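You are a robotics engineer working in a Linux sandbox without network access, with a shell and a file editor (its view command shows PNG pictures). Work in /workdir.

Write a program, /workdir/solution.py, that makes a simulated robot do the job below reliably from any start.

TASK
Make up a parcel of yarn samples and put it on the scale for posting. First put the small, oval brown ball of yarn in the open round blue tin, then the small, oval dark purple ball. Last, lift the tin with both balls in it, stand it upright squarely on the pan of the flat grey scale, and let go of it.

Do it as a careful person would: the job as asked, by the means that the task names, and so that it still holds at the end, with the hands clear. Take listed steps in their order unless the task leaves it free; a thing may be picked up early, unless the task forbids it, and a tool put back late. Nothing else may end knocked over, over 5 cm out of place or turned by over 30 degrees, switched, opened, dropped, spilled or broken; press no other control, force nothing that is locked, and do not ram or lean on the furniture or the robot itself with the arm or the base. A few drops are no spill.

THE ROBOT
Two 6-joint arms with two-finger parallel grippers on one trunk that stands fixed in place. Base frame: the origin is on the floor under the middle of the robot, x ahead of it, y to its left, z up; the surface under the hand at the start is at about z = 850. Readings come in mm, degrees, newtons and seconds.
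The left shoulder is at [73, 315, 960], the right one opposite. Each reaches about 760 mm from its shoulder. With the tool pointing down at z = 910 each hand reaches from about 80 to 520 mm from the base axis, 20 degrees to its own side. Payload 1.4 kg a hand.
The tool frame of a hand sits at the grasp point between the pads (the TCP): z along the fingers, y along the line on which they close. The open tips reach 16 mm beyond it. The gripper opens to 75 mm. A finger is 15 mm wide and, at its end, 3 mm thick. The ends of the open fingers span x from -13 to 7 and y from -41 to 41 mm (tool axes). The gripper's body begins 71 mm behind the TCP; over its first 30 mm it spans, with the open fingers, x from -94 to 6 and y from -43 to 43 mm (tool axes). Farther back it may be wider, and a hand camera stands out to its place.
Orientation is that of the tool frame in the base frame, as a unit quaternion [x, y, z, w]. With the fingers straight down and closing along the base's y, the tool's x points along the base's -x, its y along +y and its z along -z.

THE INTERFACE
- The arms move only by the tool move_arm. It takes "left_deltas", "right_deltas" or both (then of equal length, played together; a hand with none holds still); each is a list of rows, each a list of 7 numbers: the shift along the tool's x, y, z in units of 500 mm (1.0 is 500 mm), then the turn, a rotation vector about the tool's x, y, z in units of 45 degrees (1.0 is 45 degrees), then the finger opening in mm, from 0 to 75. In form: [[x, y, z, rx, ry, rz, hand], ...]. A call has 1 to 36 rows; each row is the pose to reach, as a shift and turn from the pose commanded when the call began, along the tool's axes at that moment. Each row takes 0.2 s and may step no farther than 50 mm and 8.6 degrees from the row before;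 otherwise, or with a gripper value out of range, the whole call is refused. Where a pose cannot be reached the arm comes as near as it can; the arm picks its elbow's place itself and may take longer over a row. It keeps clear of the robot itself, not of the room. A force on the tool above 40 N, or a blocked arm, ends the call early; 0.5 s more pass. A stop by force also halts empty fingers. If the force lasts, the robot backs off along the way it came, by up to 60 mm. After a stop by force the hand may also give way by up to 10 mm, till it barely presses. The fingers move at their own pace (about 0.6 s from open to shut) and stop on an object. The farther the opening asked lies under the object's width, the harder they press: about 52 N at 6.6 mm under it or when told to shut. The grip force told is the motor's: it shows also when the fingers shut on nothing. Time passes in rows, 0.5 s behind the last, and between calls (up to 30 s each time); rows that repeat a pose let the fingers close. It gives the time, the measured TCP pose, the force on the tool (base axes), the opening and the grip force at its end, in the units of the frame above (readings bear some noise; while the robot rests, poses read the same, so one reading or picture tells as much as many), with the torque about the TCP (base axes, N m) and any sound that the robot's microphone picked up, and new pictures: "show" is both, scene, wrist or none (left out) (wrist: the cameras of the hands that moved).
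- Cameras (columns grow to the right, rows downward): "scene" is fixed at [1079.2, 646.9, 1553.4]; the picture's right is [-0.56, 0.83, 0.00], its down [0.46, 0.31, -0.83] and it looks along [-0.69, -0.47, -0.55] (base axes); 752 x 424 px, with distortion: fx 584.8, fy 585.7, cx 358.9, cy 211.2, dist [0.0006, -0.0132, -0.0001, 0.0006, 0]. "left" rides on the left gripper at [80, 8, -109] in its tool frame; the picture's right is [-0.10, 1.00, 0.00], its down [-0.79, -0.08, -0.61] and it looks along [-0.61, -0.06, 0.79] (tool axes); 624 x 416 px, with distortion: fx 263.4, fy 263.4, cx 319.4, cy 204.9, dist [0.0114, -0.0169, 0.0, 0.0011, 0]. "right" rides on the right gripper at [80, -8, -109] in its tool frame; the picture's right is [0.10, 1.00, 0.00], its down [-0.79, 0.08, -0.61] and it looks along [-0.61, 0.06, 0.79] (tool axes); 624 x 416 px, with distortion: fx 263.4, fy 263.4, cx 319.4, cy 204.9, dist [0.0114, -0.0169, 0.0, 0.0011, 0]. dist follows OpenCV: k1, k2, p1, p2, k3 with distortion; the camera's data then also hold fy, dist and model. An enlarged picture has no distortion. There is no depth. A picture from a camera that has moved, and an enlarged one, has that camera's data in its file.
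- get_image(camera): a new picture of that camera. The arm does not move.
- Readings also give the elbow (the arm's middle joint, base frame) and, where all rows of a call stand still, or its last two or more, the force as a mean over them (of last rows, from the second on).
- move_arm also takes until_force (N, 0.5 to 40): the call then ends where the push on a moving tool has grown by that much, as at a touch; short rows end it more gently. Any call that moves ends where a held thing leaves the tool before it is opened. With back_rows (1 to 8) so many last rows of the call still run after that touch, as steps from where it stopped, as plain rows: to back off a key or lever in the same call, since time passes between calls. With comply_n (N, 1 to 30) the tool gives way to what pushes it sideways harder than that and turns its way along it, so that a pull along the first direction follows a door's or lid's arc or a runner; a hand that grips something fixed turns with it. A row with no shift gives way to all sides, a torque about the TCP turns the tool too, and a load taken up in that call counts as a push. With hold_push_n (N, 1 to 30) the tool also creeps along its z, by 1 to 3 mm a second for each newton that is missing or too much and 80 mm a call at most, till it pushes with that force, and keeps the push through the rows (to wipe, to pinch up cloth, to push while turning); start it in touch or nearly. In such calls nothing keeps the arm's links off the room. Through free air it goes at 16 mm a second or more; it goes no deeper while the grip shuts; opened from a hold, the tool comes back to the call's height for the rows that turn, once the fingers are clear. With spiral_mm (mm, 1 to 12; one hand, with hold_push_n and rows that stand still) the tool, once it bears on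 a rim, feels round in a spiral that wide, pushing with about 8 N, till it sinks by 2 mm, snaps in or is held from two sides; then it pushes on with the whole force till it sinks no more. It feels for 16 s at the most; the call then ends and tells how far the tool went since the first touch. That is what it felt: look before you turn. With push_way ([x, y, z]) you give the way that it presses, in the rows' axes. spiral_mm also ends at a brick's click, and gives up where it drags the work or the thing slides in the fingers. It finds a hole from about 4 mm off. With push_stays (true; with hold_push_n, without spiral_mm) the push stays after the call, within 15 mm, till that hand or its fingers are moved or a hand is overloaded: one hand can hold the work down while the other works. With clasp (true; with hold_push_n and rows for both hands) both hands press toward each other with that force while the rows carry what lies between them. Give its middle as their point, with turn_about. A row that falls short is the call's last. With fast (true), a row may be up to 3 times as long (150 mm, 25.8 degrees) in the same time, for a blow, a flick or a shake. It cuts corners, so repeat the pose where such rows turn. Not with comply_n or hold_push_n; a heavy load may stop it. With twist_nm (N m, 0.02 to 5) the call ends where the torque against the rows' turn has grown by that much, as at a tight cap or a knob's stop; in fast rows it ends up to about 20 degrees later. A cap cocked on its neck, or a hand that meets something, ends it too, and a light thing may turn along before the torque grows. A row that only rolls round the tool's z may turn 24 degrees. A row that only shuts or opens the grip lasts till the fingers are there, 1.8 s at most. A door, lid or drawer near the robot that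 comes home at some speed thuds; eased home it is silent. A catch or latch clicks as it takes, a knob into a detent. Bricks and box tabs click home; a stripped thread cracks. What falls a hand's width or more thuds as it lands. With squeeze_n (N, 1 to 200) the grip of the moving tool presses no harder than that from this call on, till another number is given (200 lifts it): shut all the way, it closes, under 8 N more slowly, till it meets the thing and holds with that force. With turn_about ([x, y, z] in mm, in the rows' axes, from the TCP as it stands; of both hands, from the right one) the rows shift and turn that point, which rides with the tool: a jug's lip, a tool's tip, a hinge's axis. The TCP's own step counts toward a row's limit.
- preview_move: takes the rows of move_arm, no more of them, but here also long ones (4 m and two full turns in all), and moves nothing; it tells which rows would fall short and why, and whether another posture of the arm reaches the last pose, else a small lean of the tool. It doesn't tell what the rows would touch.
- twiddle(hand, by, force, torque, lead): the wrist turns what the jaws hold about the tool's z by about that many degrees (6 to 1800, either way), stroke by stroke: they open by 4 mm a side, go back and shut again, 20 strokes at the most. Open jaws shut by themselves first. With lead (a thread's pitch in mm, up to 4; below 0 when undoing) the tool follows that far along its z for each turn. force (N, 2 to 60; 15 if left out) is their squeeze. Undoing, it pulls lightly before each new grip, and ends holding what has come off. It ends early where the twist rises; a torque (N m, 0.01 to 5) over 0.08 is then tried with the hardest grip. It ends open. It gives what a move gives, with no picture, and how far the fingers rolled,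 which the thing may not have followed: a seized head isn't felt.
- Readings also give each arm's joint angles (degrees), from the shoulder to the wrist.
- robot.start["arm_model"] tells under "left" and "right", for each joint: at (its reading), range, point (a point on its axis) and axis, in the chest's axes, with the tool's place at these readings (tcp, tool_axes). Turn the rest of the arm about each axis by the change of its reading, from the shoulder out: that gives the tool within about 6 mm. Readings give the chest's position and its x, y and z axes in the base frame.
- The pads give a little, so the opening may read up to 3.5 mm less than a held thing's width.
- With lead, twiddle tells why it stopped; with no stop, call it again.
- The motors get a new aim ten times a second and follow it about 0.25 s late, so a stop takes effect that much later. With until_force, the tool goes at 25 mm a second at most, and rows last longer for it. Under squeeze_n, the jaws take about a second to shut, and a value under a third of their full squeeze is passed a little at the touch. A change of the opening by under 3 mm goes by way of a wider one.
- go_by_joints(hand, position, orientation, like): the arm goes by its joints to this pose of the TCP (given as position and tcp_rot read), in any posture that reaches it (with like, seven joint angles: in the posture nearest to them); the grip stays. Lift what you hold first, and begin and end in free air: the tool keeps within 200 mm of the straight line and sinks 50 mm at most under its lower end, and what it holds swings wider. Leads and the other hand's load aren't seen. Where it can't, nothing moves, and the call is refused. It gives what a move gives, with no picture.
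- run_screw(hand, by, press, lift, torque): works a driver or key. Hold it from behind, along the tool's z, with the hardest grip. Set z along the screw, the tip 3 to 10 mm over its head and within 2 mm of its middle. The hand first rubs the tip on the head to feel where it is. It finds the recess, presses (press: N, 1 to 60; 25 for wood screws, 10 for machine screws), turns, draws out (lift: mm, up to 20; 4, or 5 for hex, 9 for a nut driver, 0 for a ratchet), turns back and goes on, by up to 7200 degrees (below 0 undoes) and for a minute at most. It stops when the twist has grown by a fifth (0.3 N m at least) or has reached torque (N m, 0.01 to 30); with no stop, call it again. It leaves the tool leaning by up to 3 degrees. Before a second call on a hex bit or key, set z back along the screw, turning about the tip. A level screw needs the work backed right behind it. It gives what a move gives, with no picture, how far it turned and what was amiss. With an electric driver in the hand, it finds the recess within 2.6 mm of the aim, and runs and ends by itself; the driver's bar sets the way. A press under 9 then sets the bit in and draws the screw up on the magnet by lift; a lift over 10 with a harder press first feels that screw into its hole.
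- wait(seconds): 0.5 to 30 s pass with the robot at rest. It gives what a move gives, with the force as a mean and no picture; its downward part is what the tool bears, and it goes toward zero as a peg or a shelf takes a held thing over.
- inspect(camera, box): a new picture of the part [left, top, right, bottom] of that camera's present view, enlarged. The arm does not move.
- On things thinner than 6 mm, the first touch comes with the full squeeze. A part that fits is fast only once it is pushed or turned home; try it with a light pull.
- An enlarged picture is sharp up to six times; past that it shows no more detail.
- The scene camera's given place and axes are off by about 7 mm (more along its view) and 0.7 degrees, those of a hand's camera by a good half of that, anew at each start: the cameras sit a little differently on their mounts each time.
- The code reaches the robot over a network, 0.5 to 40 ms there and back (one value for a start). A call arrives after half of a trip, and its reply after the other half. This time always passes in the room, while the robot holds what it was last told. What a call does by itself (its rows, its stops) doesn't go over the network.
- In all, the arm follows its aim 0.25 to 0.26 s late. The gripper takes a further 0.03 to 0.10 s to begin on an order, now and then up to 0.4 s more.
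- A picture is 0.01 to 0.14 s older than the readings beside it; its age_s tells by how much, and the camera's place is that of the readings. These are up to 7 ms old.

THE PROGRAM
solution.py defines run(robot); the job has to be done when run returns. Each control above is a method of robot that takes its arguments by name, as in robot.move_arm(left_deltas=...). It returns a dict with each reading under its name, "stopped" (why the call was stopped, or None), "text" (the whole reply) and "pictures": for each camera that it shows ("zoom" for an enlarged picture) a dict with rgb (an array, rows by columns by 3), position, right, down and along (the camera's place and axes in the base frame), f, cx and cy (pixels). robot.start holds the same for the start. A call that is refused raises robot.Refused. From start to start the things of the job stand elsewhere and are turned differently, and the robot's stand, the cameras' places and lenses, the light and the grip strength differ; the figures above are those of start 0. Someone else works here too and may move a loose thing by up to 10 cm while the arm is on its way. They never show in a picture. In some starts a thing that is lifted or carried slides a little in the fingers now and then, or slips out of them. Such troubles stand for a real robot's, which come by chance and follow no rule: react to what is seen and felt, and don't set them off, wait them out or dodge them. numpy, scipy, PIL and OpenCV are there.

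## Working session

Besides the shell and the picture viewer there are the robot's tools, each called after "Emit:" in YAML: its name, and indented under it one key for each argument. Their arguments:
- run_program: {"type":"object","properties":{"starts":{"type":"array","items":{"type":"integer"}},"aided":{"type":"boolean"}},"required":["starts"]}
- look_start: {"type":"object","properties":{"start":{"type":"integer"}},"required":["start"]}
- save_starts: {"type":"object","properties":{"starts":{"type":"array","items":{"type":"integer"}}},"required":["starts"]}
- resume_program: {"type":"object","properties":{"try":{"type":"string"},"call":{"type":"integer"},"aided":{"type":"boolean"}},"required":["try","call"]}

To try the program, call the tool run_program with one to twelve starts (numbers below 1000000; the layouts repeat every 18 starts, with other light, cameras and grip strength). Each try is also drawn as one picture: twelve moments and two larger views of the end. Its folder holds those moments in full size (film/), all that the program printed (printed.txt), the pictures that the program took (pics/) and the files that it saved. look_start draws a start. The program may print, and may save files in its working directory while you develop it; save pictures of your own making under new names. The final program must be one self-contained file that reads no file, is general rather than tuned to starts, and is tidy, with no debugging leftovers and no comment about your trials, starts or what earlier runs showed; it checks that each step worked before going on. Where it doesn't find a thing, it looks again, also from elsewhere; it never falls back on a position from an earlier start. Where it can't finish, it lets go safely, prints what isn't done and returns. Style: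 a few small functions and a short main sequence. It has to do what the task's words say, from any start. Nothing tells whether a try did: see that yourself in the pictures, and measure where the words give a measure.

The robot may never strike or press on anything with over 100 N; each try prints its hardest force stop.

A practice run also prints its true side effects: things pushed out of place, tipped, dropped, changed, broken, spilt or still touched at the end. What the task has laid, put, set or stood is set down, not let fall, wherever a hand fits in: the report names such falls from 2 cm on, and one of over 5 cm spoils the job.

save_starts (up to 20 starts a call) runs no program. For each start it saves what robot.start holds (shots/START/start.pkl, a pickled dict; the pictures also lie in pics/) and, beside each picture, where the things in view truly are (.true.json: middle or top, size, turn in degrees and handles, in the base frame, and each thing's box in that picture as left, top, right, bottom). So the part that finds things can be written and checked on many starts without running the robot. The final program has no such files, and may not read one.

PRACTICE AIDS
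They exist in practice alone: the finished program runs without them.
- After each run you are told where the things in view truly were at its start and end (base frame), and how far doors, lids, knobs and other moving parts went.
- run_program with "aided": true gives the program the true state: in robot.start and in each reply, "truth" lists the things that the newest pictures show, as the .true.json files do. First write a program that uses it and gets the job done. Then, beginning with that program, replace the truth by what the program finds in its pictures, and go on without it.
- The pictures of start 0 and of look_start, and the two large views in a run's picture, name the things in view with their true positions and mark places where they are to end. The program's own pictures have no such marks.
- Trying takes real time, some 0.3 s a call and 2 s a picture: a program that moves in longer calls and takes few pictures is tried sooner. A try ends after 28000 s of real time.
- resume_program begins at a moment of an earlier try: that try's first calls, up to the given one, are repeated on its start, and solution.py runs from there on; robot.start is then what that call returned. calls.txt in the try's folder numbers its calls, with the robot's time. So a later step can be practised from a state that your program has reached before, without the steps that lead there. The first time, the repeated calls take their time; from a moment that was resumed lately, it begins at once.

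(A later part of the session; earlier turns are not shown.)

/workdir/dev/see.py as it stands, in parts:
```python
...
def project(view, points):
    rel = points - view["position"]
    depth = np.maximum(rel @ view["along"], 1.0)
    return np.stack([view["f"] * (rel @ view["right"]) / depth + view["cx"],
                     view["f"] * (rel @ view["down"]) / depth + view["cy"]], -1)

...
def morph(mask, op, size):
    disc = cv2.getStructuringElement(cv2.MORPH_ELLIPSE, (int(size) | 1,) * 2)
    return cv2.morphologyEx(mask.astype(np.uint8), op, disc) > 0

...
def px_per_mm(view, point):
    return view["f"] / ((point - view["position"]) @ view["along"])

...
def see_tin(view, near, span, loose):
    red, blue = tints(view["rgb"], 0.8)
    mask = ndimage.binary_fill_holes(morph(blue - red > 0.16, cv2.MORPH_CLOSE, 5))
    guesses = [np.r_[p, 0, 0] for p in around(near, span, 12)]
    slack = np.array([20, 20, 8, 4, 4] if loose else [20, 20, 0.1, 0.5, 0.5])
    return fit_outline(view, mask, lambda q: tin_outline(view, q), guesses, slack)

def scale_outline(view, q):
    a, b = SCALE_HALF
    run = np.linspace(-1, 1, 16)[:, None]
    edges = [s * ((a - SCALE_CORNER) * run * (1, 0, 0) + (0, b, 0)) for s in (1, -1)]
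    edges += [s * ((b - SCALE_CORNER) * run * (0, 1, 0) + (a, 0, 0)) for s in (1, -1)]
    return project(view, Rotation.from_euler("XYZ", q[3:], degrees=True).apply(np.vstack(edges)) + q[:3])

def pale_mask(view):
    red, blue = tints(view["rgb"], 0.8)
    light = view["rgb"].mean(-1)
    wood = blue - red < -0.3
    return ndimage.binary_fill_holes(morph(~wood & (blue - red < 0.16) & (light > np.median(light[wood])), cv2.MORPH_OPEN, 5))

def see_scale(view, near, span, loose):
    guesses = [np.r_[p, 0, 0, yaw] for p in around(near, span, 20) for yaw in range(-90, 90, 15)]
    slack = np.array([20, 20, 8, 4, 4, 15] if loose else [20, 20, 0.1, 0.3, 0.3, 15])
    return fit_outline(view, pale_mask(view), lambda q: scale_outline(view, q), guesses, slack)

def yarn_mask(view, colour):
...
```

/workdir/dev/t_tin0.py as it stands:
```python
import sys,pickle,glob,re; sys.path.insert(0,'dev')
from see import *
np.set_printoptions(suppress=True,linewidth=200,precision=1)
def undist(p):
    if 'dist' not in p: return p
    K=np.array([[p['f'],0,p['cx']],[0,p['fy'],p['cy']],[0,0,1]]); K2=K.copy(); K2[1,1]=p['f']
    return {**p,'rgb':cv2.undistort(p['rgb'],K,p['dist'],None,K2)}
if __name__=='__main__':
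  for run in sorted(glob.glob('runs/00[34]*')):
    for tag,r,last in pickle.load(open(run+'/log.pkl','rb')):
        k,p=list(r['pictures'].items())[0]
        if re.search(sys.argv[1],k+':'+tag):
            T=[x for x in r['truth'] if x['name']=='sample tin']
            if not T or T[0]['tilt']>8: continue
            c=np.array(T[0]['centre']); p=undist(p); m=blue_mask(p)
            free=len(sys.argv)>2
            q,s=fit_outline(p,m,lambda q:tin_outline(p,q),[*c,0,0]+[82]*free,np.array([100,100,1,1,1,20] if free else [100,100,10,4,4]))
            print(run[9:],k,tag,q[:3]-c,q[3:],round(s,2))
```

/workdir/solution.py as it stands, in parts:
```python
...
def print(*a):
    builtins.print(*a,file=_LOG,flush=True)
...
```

View /workdir/dev/a.png

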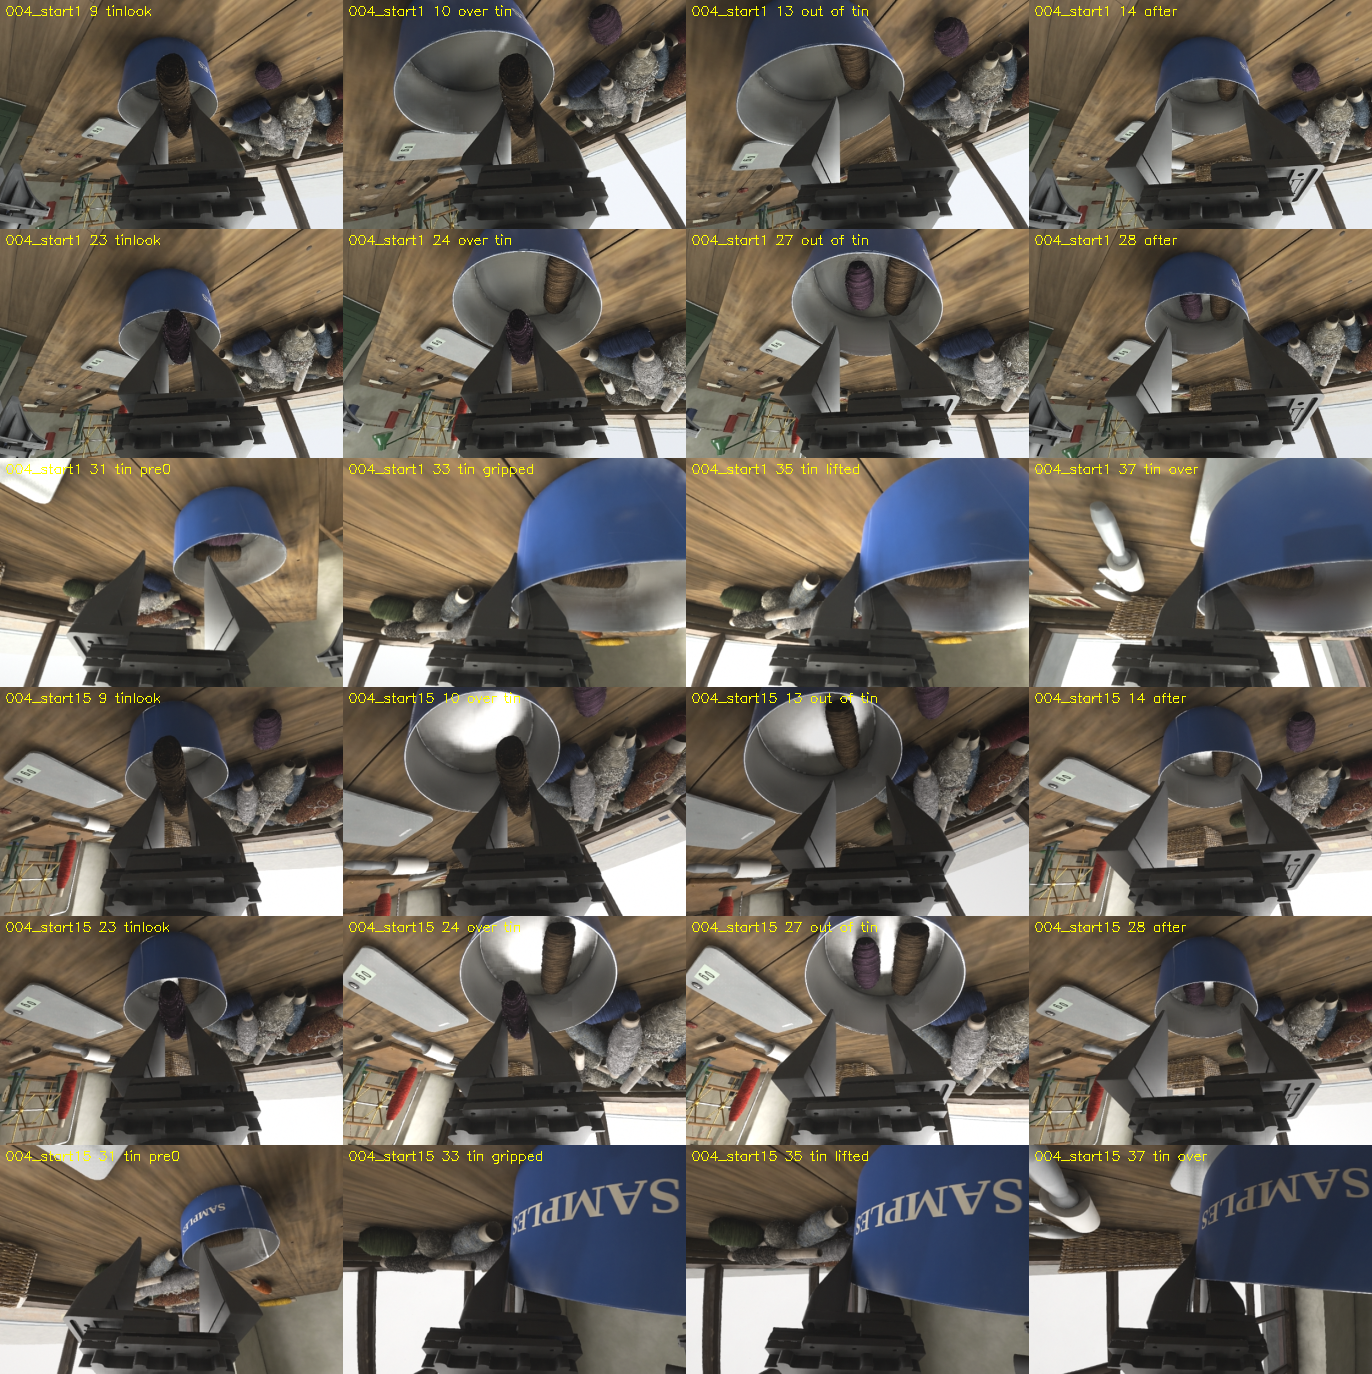

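```bash
cd /workdir && cat > dev/t_tin.py <<'E'
import sys,pickle,glob,re,time; sys.path.insert(0,'dev')
from see import *
from t_tin0 import undist
for run in sorted(glob.glob('runs/00[34]*')):
    seen=set()
    for tag,r,last in pickle.load(open(run+'/log.pkl','rb')):
        k,p=list(r['pictures'].items())[0]
        if re.search(sys.argv[1],k+':'+tag) and tag not in seen:
            seen.add(tag)
            T=[x for x in r['truth'] if x['name']=='sample tin']
            if not T or T[0]['tilt']>8: continue
            c=np.array(T[0]['centre'])-[0,0,45]; p=undist(p)
            t=time.time()
            q,s=see_tin(p,c+[25,-17,0],48,True)
            tcp=np.array(last[k+'_position'])
            lev=tcp+Rotation.from_rotvec([q[3],q[4],0],degrees=True).inv().apply(q[:3]-tcp)
            print(run[9:].ljust(8),tag.ljust(9),(q[:3]-c).round(),q[3:].round(1),'lev',(lev-c).round(),round(s,2),round(time.time()-t,2))
E
python dev/t_tin.py '(left|right):(tinlook|after|tin pre|out of|over tin)'
```

```text
start2   tinlook   [ 12. -16.   5.] [-1.8 -2.7] lev [  5. -12.  -1.] 0.83 0.42
start2   over tin  [ 10. -15.   2.] [-1.8 -2.4] lev [  4. -11.   1.] 0.65 0.3
start2   out of tin [  9. -15.   3.] [-2.  -2.6] lev [  3. -11.   2.] 0.73 0.24
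start2   after     [ 13. -15.   6.] [-2.1 -2.8] lev [ 6. -9. -0.] 0.89 0.27
start2   tin pre0  [ 8. 12.  4.] [ 1.  -2.3] lev [3. 9. 2.] 0.92 0.3
start2   tin pre   [ 8. 10.  3.] [ 1.4 -2.3] lev [3. 7. 3.] 0.82 0.26
start0   tinlook   [ 3.  8. -4.] [ 2.7 -1.3] lev [-1.  1. -4.] 0.87 0.26
start0   over tin  [3. 7. 2.] [ 0.7 -1.7] lev [-1.  5.  2.] 0.57 0.28
start0   out of tin [2. 7. 1.] [ 1.  -1.1] lev [-1.  4.  1.] 0.58 0.33
start0   after     [ 4.  9. -4.] [ 2.7 -1.2] lev [ 1.  2. -4.] 0.93 0.24
start0   tin pre0  [ 1. -2. -4.] [-0.8  0.8] lev [ 3. -0. -2.] 0.9 0.25
start0   tin pre   [2. 7. 2.] [0.2 1.8] lev [5. 7. 1.] 0.93 0.26
start1   tinlook   [  6. -26.  14.] [-3.5 -3.3] lev [ -2. -17.   4.] 0.83 0.3
start1   over tin  [  3. -21.   7.] [-2.8 -2.3] lev [ -2. -15.   5.] 0.67 0.33
start1   out of tin [  2. -21.  10.] [-3.5 -2.9] lev [ -3. -14.   8.] 0.7 0.27
start1   after     [  7. -25.  14.] [-3.8 -3.2] lev [ -1. -15.   5.] 0.89 0.28
start1   tin pre0  [2. 5. 8.] [ 0.9 -2.6] lev [-4.  3.  6.] 0.92 0.14
start1   tin pre   [1. 4. 6.] [ 0.9 -2.6] lev [-4.  2.  7.] 0.76 0.19
start10  tinlook   [ 10. -10.  -2.] [-0.  -1.8] lev [  5. -10.  -5.] 0.82 0.28
start10  over tin  [ 20. -10.   2.] [-1.6 -7.9] lev [ 1. -6. -1.] 0.51 0.36
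start10  out of tin [ 21. -11.  -2.] [-1.5 -6.9] lev [ 4. -8. -5.] 0.52 0.31
start10  after     [11. -8. -3.] [-0.  -1.5] lev [ 7. -8. -5.] 0.88 0.24
start10  tin pre0  [ 3. 10. -1.] [ 0.9 -2. ] lev [-2.  7. -3.] 0.9 0.24
start10  tin pre   [4. 6. 3.] [ 1.7 -2.4] lev [-1.  3.  2.] 0.75 0.33
start15  tinlook   [-2. -2. -7.] [-0.5 -0. ] lev [-2. -1. -7.] 0.87 0.14
start15  over tin  [ 0. -4. -1.] [-2.9 -1.9] lev [-4.  3. -2.] 0.44 0.15
start15  out of tin [-0. -5.  0.] [-3.7 -1.8] lev [-4.  3. -2.] 0.45 0.24
start15  after     [-1.  0. -6.] [-0.6 -0.1] lev [-2.  2. -6.] 0.9 0.18
start15  tin pre0  [-0. -7. -3.] [-1.8 -3.6] lev [-10.  -2.   2.] 0.88 0.14
start15  tin pre   [11. -2. -7.] [-4.1 -3.8] lev [4. 5. 2.] 0.7 0.15
start17  tinlook   [  2. -14.   8.] [-3.6 -2. ] lev [-2. -5.  2.] 0.85 0.22
start17  over tin  [  3. -14.   2.] [-3.6 -1.7] lev [-1. -5.  0.] 0.68 0.14
start17  out of tin [  3. -14.   2.] [-3.4 -1.5] lev [-0. -6. -0.] 0.58 0.14
start17  after     [-2. -9. -0.] [-3.3 -1. ] lev [-5. -1. -4.] 0.92 0.13
start3   tinlook   [ 0.  2. -8.] [0.3 0.8] lev [ 3.  1. -7.] 0.77 0.15
start3   over tin  [14. -7. -2.] [-5.2 -5.9] lev [-1.  5. -5.] 0.4 0.16
start3   out of tin [15. -8.  4.] [-6.1 -8.2] lev [-4.  7.  0.] 0.38 0.14
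start3   after     [ 2.  4. -8.] [0.5 1. ] lev [ 5.  3. -6.] 0.82 0.15
start3   tin pre0  [-30. -23. -16.] [2.  6.4] lev [-13. -28. -22.] 0.49 0.17
start3   tin pre   [ 7.  6. -6.] [-0.6  3.1] lev [13.  7. -7.] 0.77 0.12
start7   tinlook   [-10.  -1.  -9.] [-0.4  2.5] lev [-3. -0. -7.] 0.86 0.17
start7   over tin  [ 1.  4. -2.] [-0.7 -1.2] lev [-1.  5. -2.] 0.38 0.14
start7   out of tin [-2.  3. -0.] [-1.3  0.1] lev [-1.  6. -1.] 0.51 0.14
start7   after     [ -8.   2. -10.] [-0.3  2.7] lev [-1.  3. -7.] 0.88 0.14
start7   tin pre0  [15. 15. 14.] [ 1. -5.] lev [ 3. 12. 12.] 0.9 0.14
start7   tin pre   [11. 19. 13.] [ 1.8 -4.8] lev [ 2. 16. 13.] 0.99 0.14
start9   tinlook   [-8. -6. 10.] [-4.4  0.1] lev [-8.  5.  6.] 0.77 0.14
start9   over tin  [-8. -5.  1.] [-1.8  1.1] lev [-6. -0.  0.] 0.4 0.13
start9   out of tin [-8. -7.  4.] [-3.3  1. ] lev [-6.  0.  2.] 0.54 0.15
start9   after     [-5. -4.  8.] [-3.8  0.3] lev [-4.  6.  4.] 0.89 0.15
start9   tin pre0  [-5. -1. -7.] [-0.1  1. ] lev [-2. -1. -7.] 0.87 0.19
start9   tin pre   [-2.  1. -5.] [ 0.5 -0.1] lev [-3. -0. -5.] 0.64 0.13
```

```bash
cd /workdir && cat > dev/t_scale.py <<'E'
import sys,pickle,glob,re,time,json; sys.path.insert(0,'dev')
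from see import *
from t_tin0 import undist
ims=[]
def test(name,p,c):
    t=time.time()
    q,s=see_scale(p,c+[45,-33,0],120,False)
    print(name,(q[:3]-c).round(),q[3:].round(1),round(s,2),round(time.time()-t,2))
    im=p['rgb'][:,:,::-1].copy()
    cv2.drawContours(im,cv2.findContours(pale_mask(p).astype(np.uint8),0,1)[0],-1,(0,255,0),1)
    for u in scale_outline(p,q): cv2.circle(im,tuple(u.round().astype(int)),1,(0,0,255),-1)
    u,v=project(p,c); h=px_per_mm(p,c)*170
    ims.append(cv2.resize(cv2.getRectSubPix(im,(int(2*h),int(2*h)),(u,v)),(200,200),interpolation=cv2.INTER_AREA))
for run in sorted(glob.glob('runs/00[34]*')):
    for tag,r,last in pickle.load(open(run+'/log.pkl','rb')):
        if tag=='scale':
            T=[x for x in r['truth'] if x['name']=='yarn scale'][0]
            test(run[9:],r['pictures']['zoom'],np.array(T['centre'])+[0,0,9])
for s in range(18,38):
    d=pickle.load(open(f'shots/{s}/start.pkl','rb'))
    T=[x for x in json.load(open(f'shots/{s}/pics/000_scene.true.json'))['things'] if x['name']=='yarn scale']
    if T: test(s,undist(d['pictures']['scene']),np.array(T[0]['centre'])+[0,0,9])
cols=6
while len(ims)%cols: ims.append(np.zeros_like(ims[0]))
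cv2.imwrite('dev/a.png',np.vstack([np.hstack(ims[i:i+cols]) for i in range(0,len(ims),cols)]))
E
python dev/t_scale.py
```

```text
start2 [ -6. -18.   0.] [-0.1  0.1  0.3] 1.0 0.9
start0 [-11. -20.   0.] [-0.3  0.1  0.3] 0.7 0.65
start1 [-11.  -4.   0.] [-0.1  0.2  0.4] 0.52 0.52
start10 [7. 1. 0.] [-0.6  0.2  0.2] 0.91 0.45
start15 [ -1. -10.  -0.] [0.  0.  0.7] 1.0 0.41
start17 [ 4. -8.  0.] [ 0.3 -0.4 -0.2] 1.0 0.57
start3 [3. 1. 0.] [-0.   0.5  0.5] 1.0 0.46
start7 [26. 10. -0.] [ 0.  -0.3  0.6] 1.0 0.47
start9 [-3.  2. -0.] [-0.2 -0.1 -0.6] 1.0 0.49
18 [-2. 16.  0.] [0.1 0.2 0.1] 1.0 0.75
19 [9. 6. 0.] [-0.2 -0.   0.9] 0.75 0.72
20 [ 3.  5. -0.] [ 0.  -0.1 -0.4] 0.81 0.47
21 [  3. -17.   0.] [-0.   0.1  0. ] 0.5 0.48
22 [-7.  4.  0.] [-0.   0.2  0.4] 0.81 0.45
23 [26. -8.  0.] [-0.1  0.2  0.7] 0.77 0.46
24 [-22.  -5.   0.] [0.1 0.  0.2] 0.5 0.47
25 [2. 1. 0.] [-0.2  0.3  0. ] 1.0 0.4
26 [ 3.  7. -0.] [-0.   0.1  0. ] 0.98 0.48
27 [13. -2.  0.] [ 0.1 -0.  -0.9] 0.59 0.44
28 [-13.  -4.  -0.] [ 0.1  0.4 -0.7] 1.0 0.43
29 [-11.   5.   0.] [-0.1  0.  -0.6] 0.83 0.43
30 [-9. -6.  0.] [-0.3  0.1  1.1] 0.91 0.46
31 [11. 14.  0.] [ 0.1 -0.  -0.2] 0.59 0.46
32 [20. -5. -0.] [ 0.   0.1 -0.3] 1.0 0.42
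33 [ 7. -6.  0.] [-0.3  0.2  0.3] 0.81 0.44
34 [12.  8.  0.] [0.  0.1 0.1] 1.0 0.41
35 [12. -6.  0.] [0.1 0.1 0.3] 0.7 0.46
36 [-3. -4.  0.] [-0.   0.5 -0.3] 1.0 0.42
37 [ 5. 14.  0.] [ 0.  -0.1  0.2] 0.48 0.45
```

View /workdir/dev/a.png

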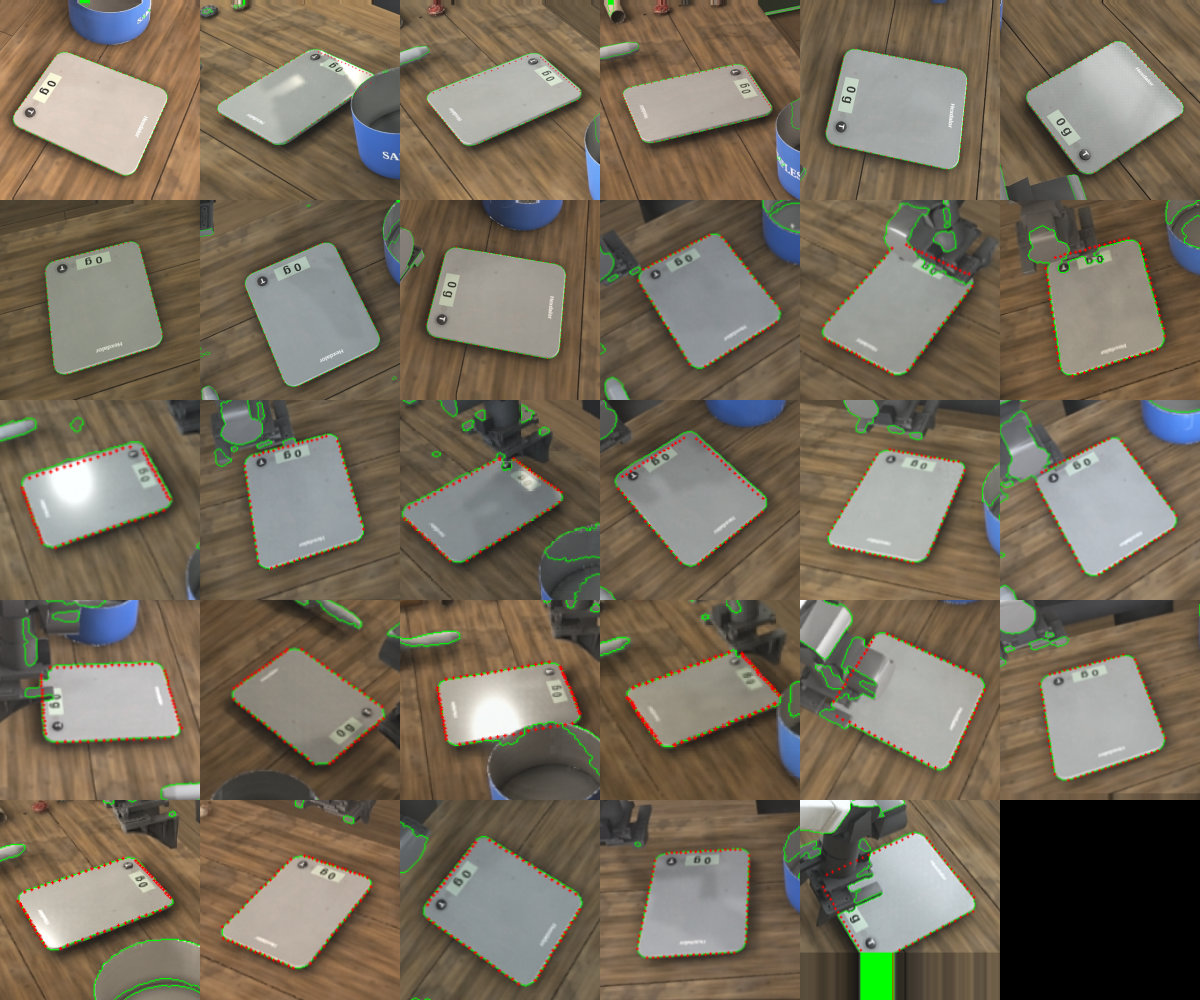

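```bash
cd /workdir && ls runs/004_start9; grep -h "tilt" runs/004_start*/full.txt runs/004_start*/printed.txt | grep -v TRUTH | tr '\n' ';' | cut -c1-600; echo; tail -28 runs/004_start9/full.txt | cut -c1-190
```

```text
calls.txt
film
film.png
full.txt
log.pkl
pics
printed.txt
solution.py
put tilt 20;put tilt 20;tin tilt 50;tin tilt 50;put tilt 30;put tilt 25;tin tilt 25;put tilt 25;put tilt 25;tin tilt 35;put tilt 20;put tilt 20;tin tilt 50;put tilt 25;put tilt 20;put tilt 50;put tilt 50;tin tilt 50;put tilt 20;put tilt 20;tin tilt 45;put tilt 25;put tilt 25;tin tilt 30;put tilt 35;put tilt 35;tin tilt 25;

78.4 right -> [ 539. -139.  968.] err [-0.6  0.7 -0.4] [-0.   0.2  0.3] F [-6.4, -2.1, -3.0] w 59.7 0.1  
80.4 right -> [ 555. -123.  918.] err [ 1.8 -0.5  4.7] [ 0.3 -0.1  0. ] F [-0.6, -1.7, 1.5] w 59.7 0.1  
81.3 right -> [ 555. -123.  918.] err [-0.4 -0.2 -6.9] [-0.3  0.3 -0.2] F [0.4, -0.5, 1.0] w 59.7 0.2  
grip 3.4 50.4 None [555.2, -123.5, 911.2]
   TRUTH tin gripped walnut yarn ball [531. -37. 873.] -> [535. -38. 874.] -136.0 91
   TRUTH tin gripped sample tin [500. -64. 895.] -> [503. -63. 896.] -83.0 1
85.0 right -> [ 555. -123.  963.] err [ -3.6  -4.6 -13.8] [-2.   1.9 -0.3] F [-6.9, -3.3, -6.9] w 3.2 50.3  
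86.1 right -> [ 555. -123.  963.] err [-0.4 -1.4 -8.2] [-0.9  1.1 -0. ] F [-0.3, -0.4, -4.4] w 3.2 49.9  
   TRUTH tin lifted walnut yarn ball [535. -38. 874.] -> [533. -37. 917.] -136.0 92
   TRUTH tin lifted sample tin [503. -63. 896.] -> [502. -63. 939.] -82.0 2
   TRUTH tin lifted damson yarn ball [500. -80. 874.] -> [499. -79. 917.] -125.0 92
reach True
91.4 right -> [ 529. -378.  963.] err [ -4.9   2.4 -15.3] [ 1.3  1.4 -0.2] F [0.4, 0.9, -5.0] w 3.2 49.9  
92.5 right -> [ 529. -378.  963.] err [-0.5  0.2 -1.1] [0.5 0.  0.1] F [1.0, 0.3, -5.2] w 3.2 50.1  
   TRUTH tin over walnut yarn ball [533. -37. 917.] -> [ 551. -292.  928.] -165.0 92
   TRUTH tin over sample tin [502. -63. 939.] -> [ 511. -300.  949.] -110.0 3
   TRUTH tin over damson yarn ball [499. -79. 917.] -> [ 500. -313.  927.] -151.0 92
off [ -3.   0. -82.] (array([ 511., -300.,  950.]), -110.0, 3)
95.0 right -> [ 526. -378.  921.] err [2.8 1.4 8.2] [ 0.1 -1.   0.3] F [11.4, -2.5, 0.6] w 3.2 50.0  
   TRUTH tin down walnut yarn ball [ 551. -292.  928.] -> [ 551. -293.  896.] -164.0 92
   TRUTH tin down sample tin [ 511. -300.  950.] -> [ 510. -301.  916.] -110.0 3
   TRUTH tin down damson yarn ball [ 500. -313.  927.] -> [ 500. -313.  894.] -154.0 92
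grip 40.0 0.0 None [527.3, -379.0, 928.3]
99.0 right -> [ 497. -386.  984.] err [8.9 6.1 7.8] [0.1 0.8 0. ] F [-1.1, 1.0, -3.9] w 40.0 0.1  
102.3 right -> [ 295. -386. 1000.] err [ 2.3 -0.9  4.1] [ 0.1 -1.1  0.6] F [3.1, 0.5, 1.6] w 75.2 0.2  
   TRUTH end walnut yarn ball [ 551. -293.  896.] -> [ 550. -294.  891.] -164.0 90
   TRUTH end sample tin [ 510. -301.  916.] -> [ 510. -301.  913.] -111.0 0
   TRUTH end damson yarn ball [ 500. -313.  894.] -> [ 500. -315.  891.] -159.0 90
```

```bash
cd /workdir && python - <<'E'
import sys,pickle,glob,re; sys.path.insert(0,'dev')
from see import *
from t_tin0 import undist
ims=[]
for run in sorted(glob.glob('runs/00[34]*')):
    n=0
    for tag,r,last in pickle.load(open(run+'/log.pkl','rb')):
        k,p=list(r['pictures'].items())[0]
        if k=='left' and (tag.startswith('out of') or tag.startswith('at ')) and n<4:
            n+=1
            p=undist(p); im=cv2.convertScaleAbs(p['rgb'][:,:,::-1].copy(),alpha=1.5)
            for col,c in (('brown',(0,255,0)),('purple',(255,0,255))):
                m=morph(yarn_mask(p,col),cv2.MORPH_OPEN,7)
                cv2.drawContours(im,cv2.findContours(m.astype(np.uint8),0,1)[0],-1,c,1)
            ims.append(cv2.resize(im[:280,150:490],None,fx=.62,fy=.62,interpolation=cv2.INTER_AREA))
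cols=6
while len(ims)%cols: ims.append(np.zeros_like(ims[0]))
cv2.imwrite('dev/a.png',np.vstack([np.hstack(ims[i:i+cols]) for i in range(0,len(ims),cols)]))
E
```

```text
(no output)
```

View /workdir/dev/a.png

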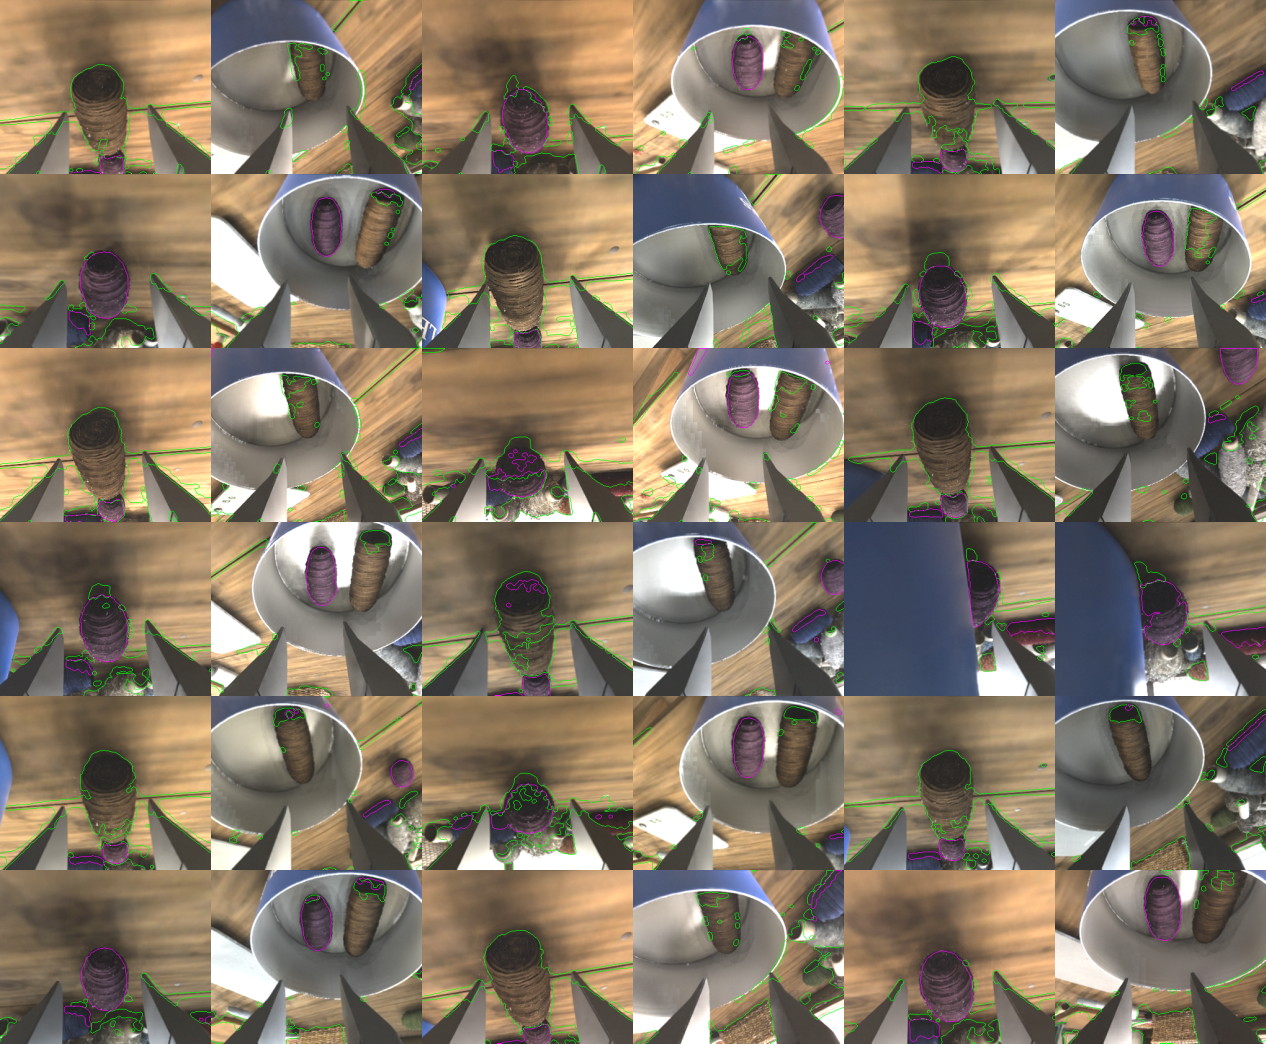

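```bash
cd /workdir && python - <<'E'
import re,glob,numpy as np
rows=[]
for f in sorted(glob.glob('runs/004_start*/full.txt')):
    prev=None
    for l in open(f):
        m=re.match(r'([\d.]+) (\w+) -> \[(.*?)\] err \[(.*?)\]',l)
        if not m: continue
        p=np.array(m[3].split(),float); e=np.array(m[4].split(),float)
        if prev is not None and (prev[0]==p).all(): rows.append(np.r_[p[2],prev[1],e])
        prev=(p,e)
r=np.array(rows); np.set_printoptions(suppress=True,precision=2,linewidth=200)
print(len(r)); 
for k in range(3): print('xyz'[k],np.polyfit(r[:,1+k],r[:,4+k],1),r[:,1+k].std(),r[:,4+k].std())
o=r[np.argsort(r[:,3])]
print(' '.join(f"{a[3]:.0f}>{a[6]:.0f}" for a in o))
E
sed -n 1,12p runs/004_start9/calls.txt | cut -c1-200; ls runs
```

```text
80
x [0.97 0.79] 18.016324368472056 17.683727998855332
y [ 0.96 -0.53] 27.14414301465419 26.314708072435458
z [ 0.86 -0.75] 21.10568406851576 19.541420711849486
-33>-14 -30>-13 -30>-17 -20>-16 -19>-6 -19>11 -17>-6 -16>-8 -15>-5 -15>-1 -15>-14 -14>-8 -14>-2 -11>-15 -11>-10 -6>1 -4>-6 -4>-0 -1>-0 -0>-1 -0>1 0>0 0>-3 1>1 1>-1 1>-0 2>-0 2>0 2>3 2>1 2>0 2>-1 2>0 3>-2 3>-0 3>-0 3>1 3>-1 3>1 3>-1 3>3 5>-1 5>-3 5>-2 5>-7 5>-4 5>-1 5>4 5>-5 5>-4 5>5 5>-1 5>1 5>-0 5>3 5>-2 5>-1 6>3 6>-3 6>-1 6>-2 6>-0 6>0 7>-1 7>2 8>4 8>-0 9>2 12>0 13>2 17>2 20>-6 25>24 29>29 30>30 30>30 35>33 39>39 75>75 133>133
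1 1.7 s move_arm
2 4.2 s move_arm
3 5.8 s move_arm
4 7.9 s move_arm
5 8.0 s get_image
6 8.0 s inspect
7 8.1 s get_image
8 8.1 s inspect
9 8.2 s preview_move
10 12.2 s move_arm
11 12.3 s get_image
12 12.3 s inspect
002_start2
003_start2
004_start0
004_start1
004_start10
004_start15
004_start17
004_start3
004_start7
004_start9
```

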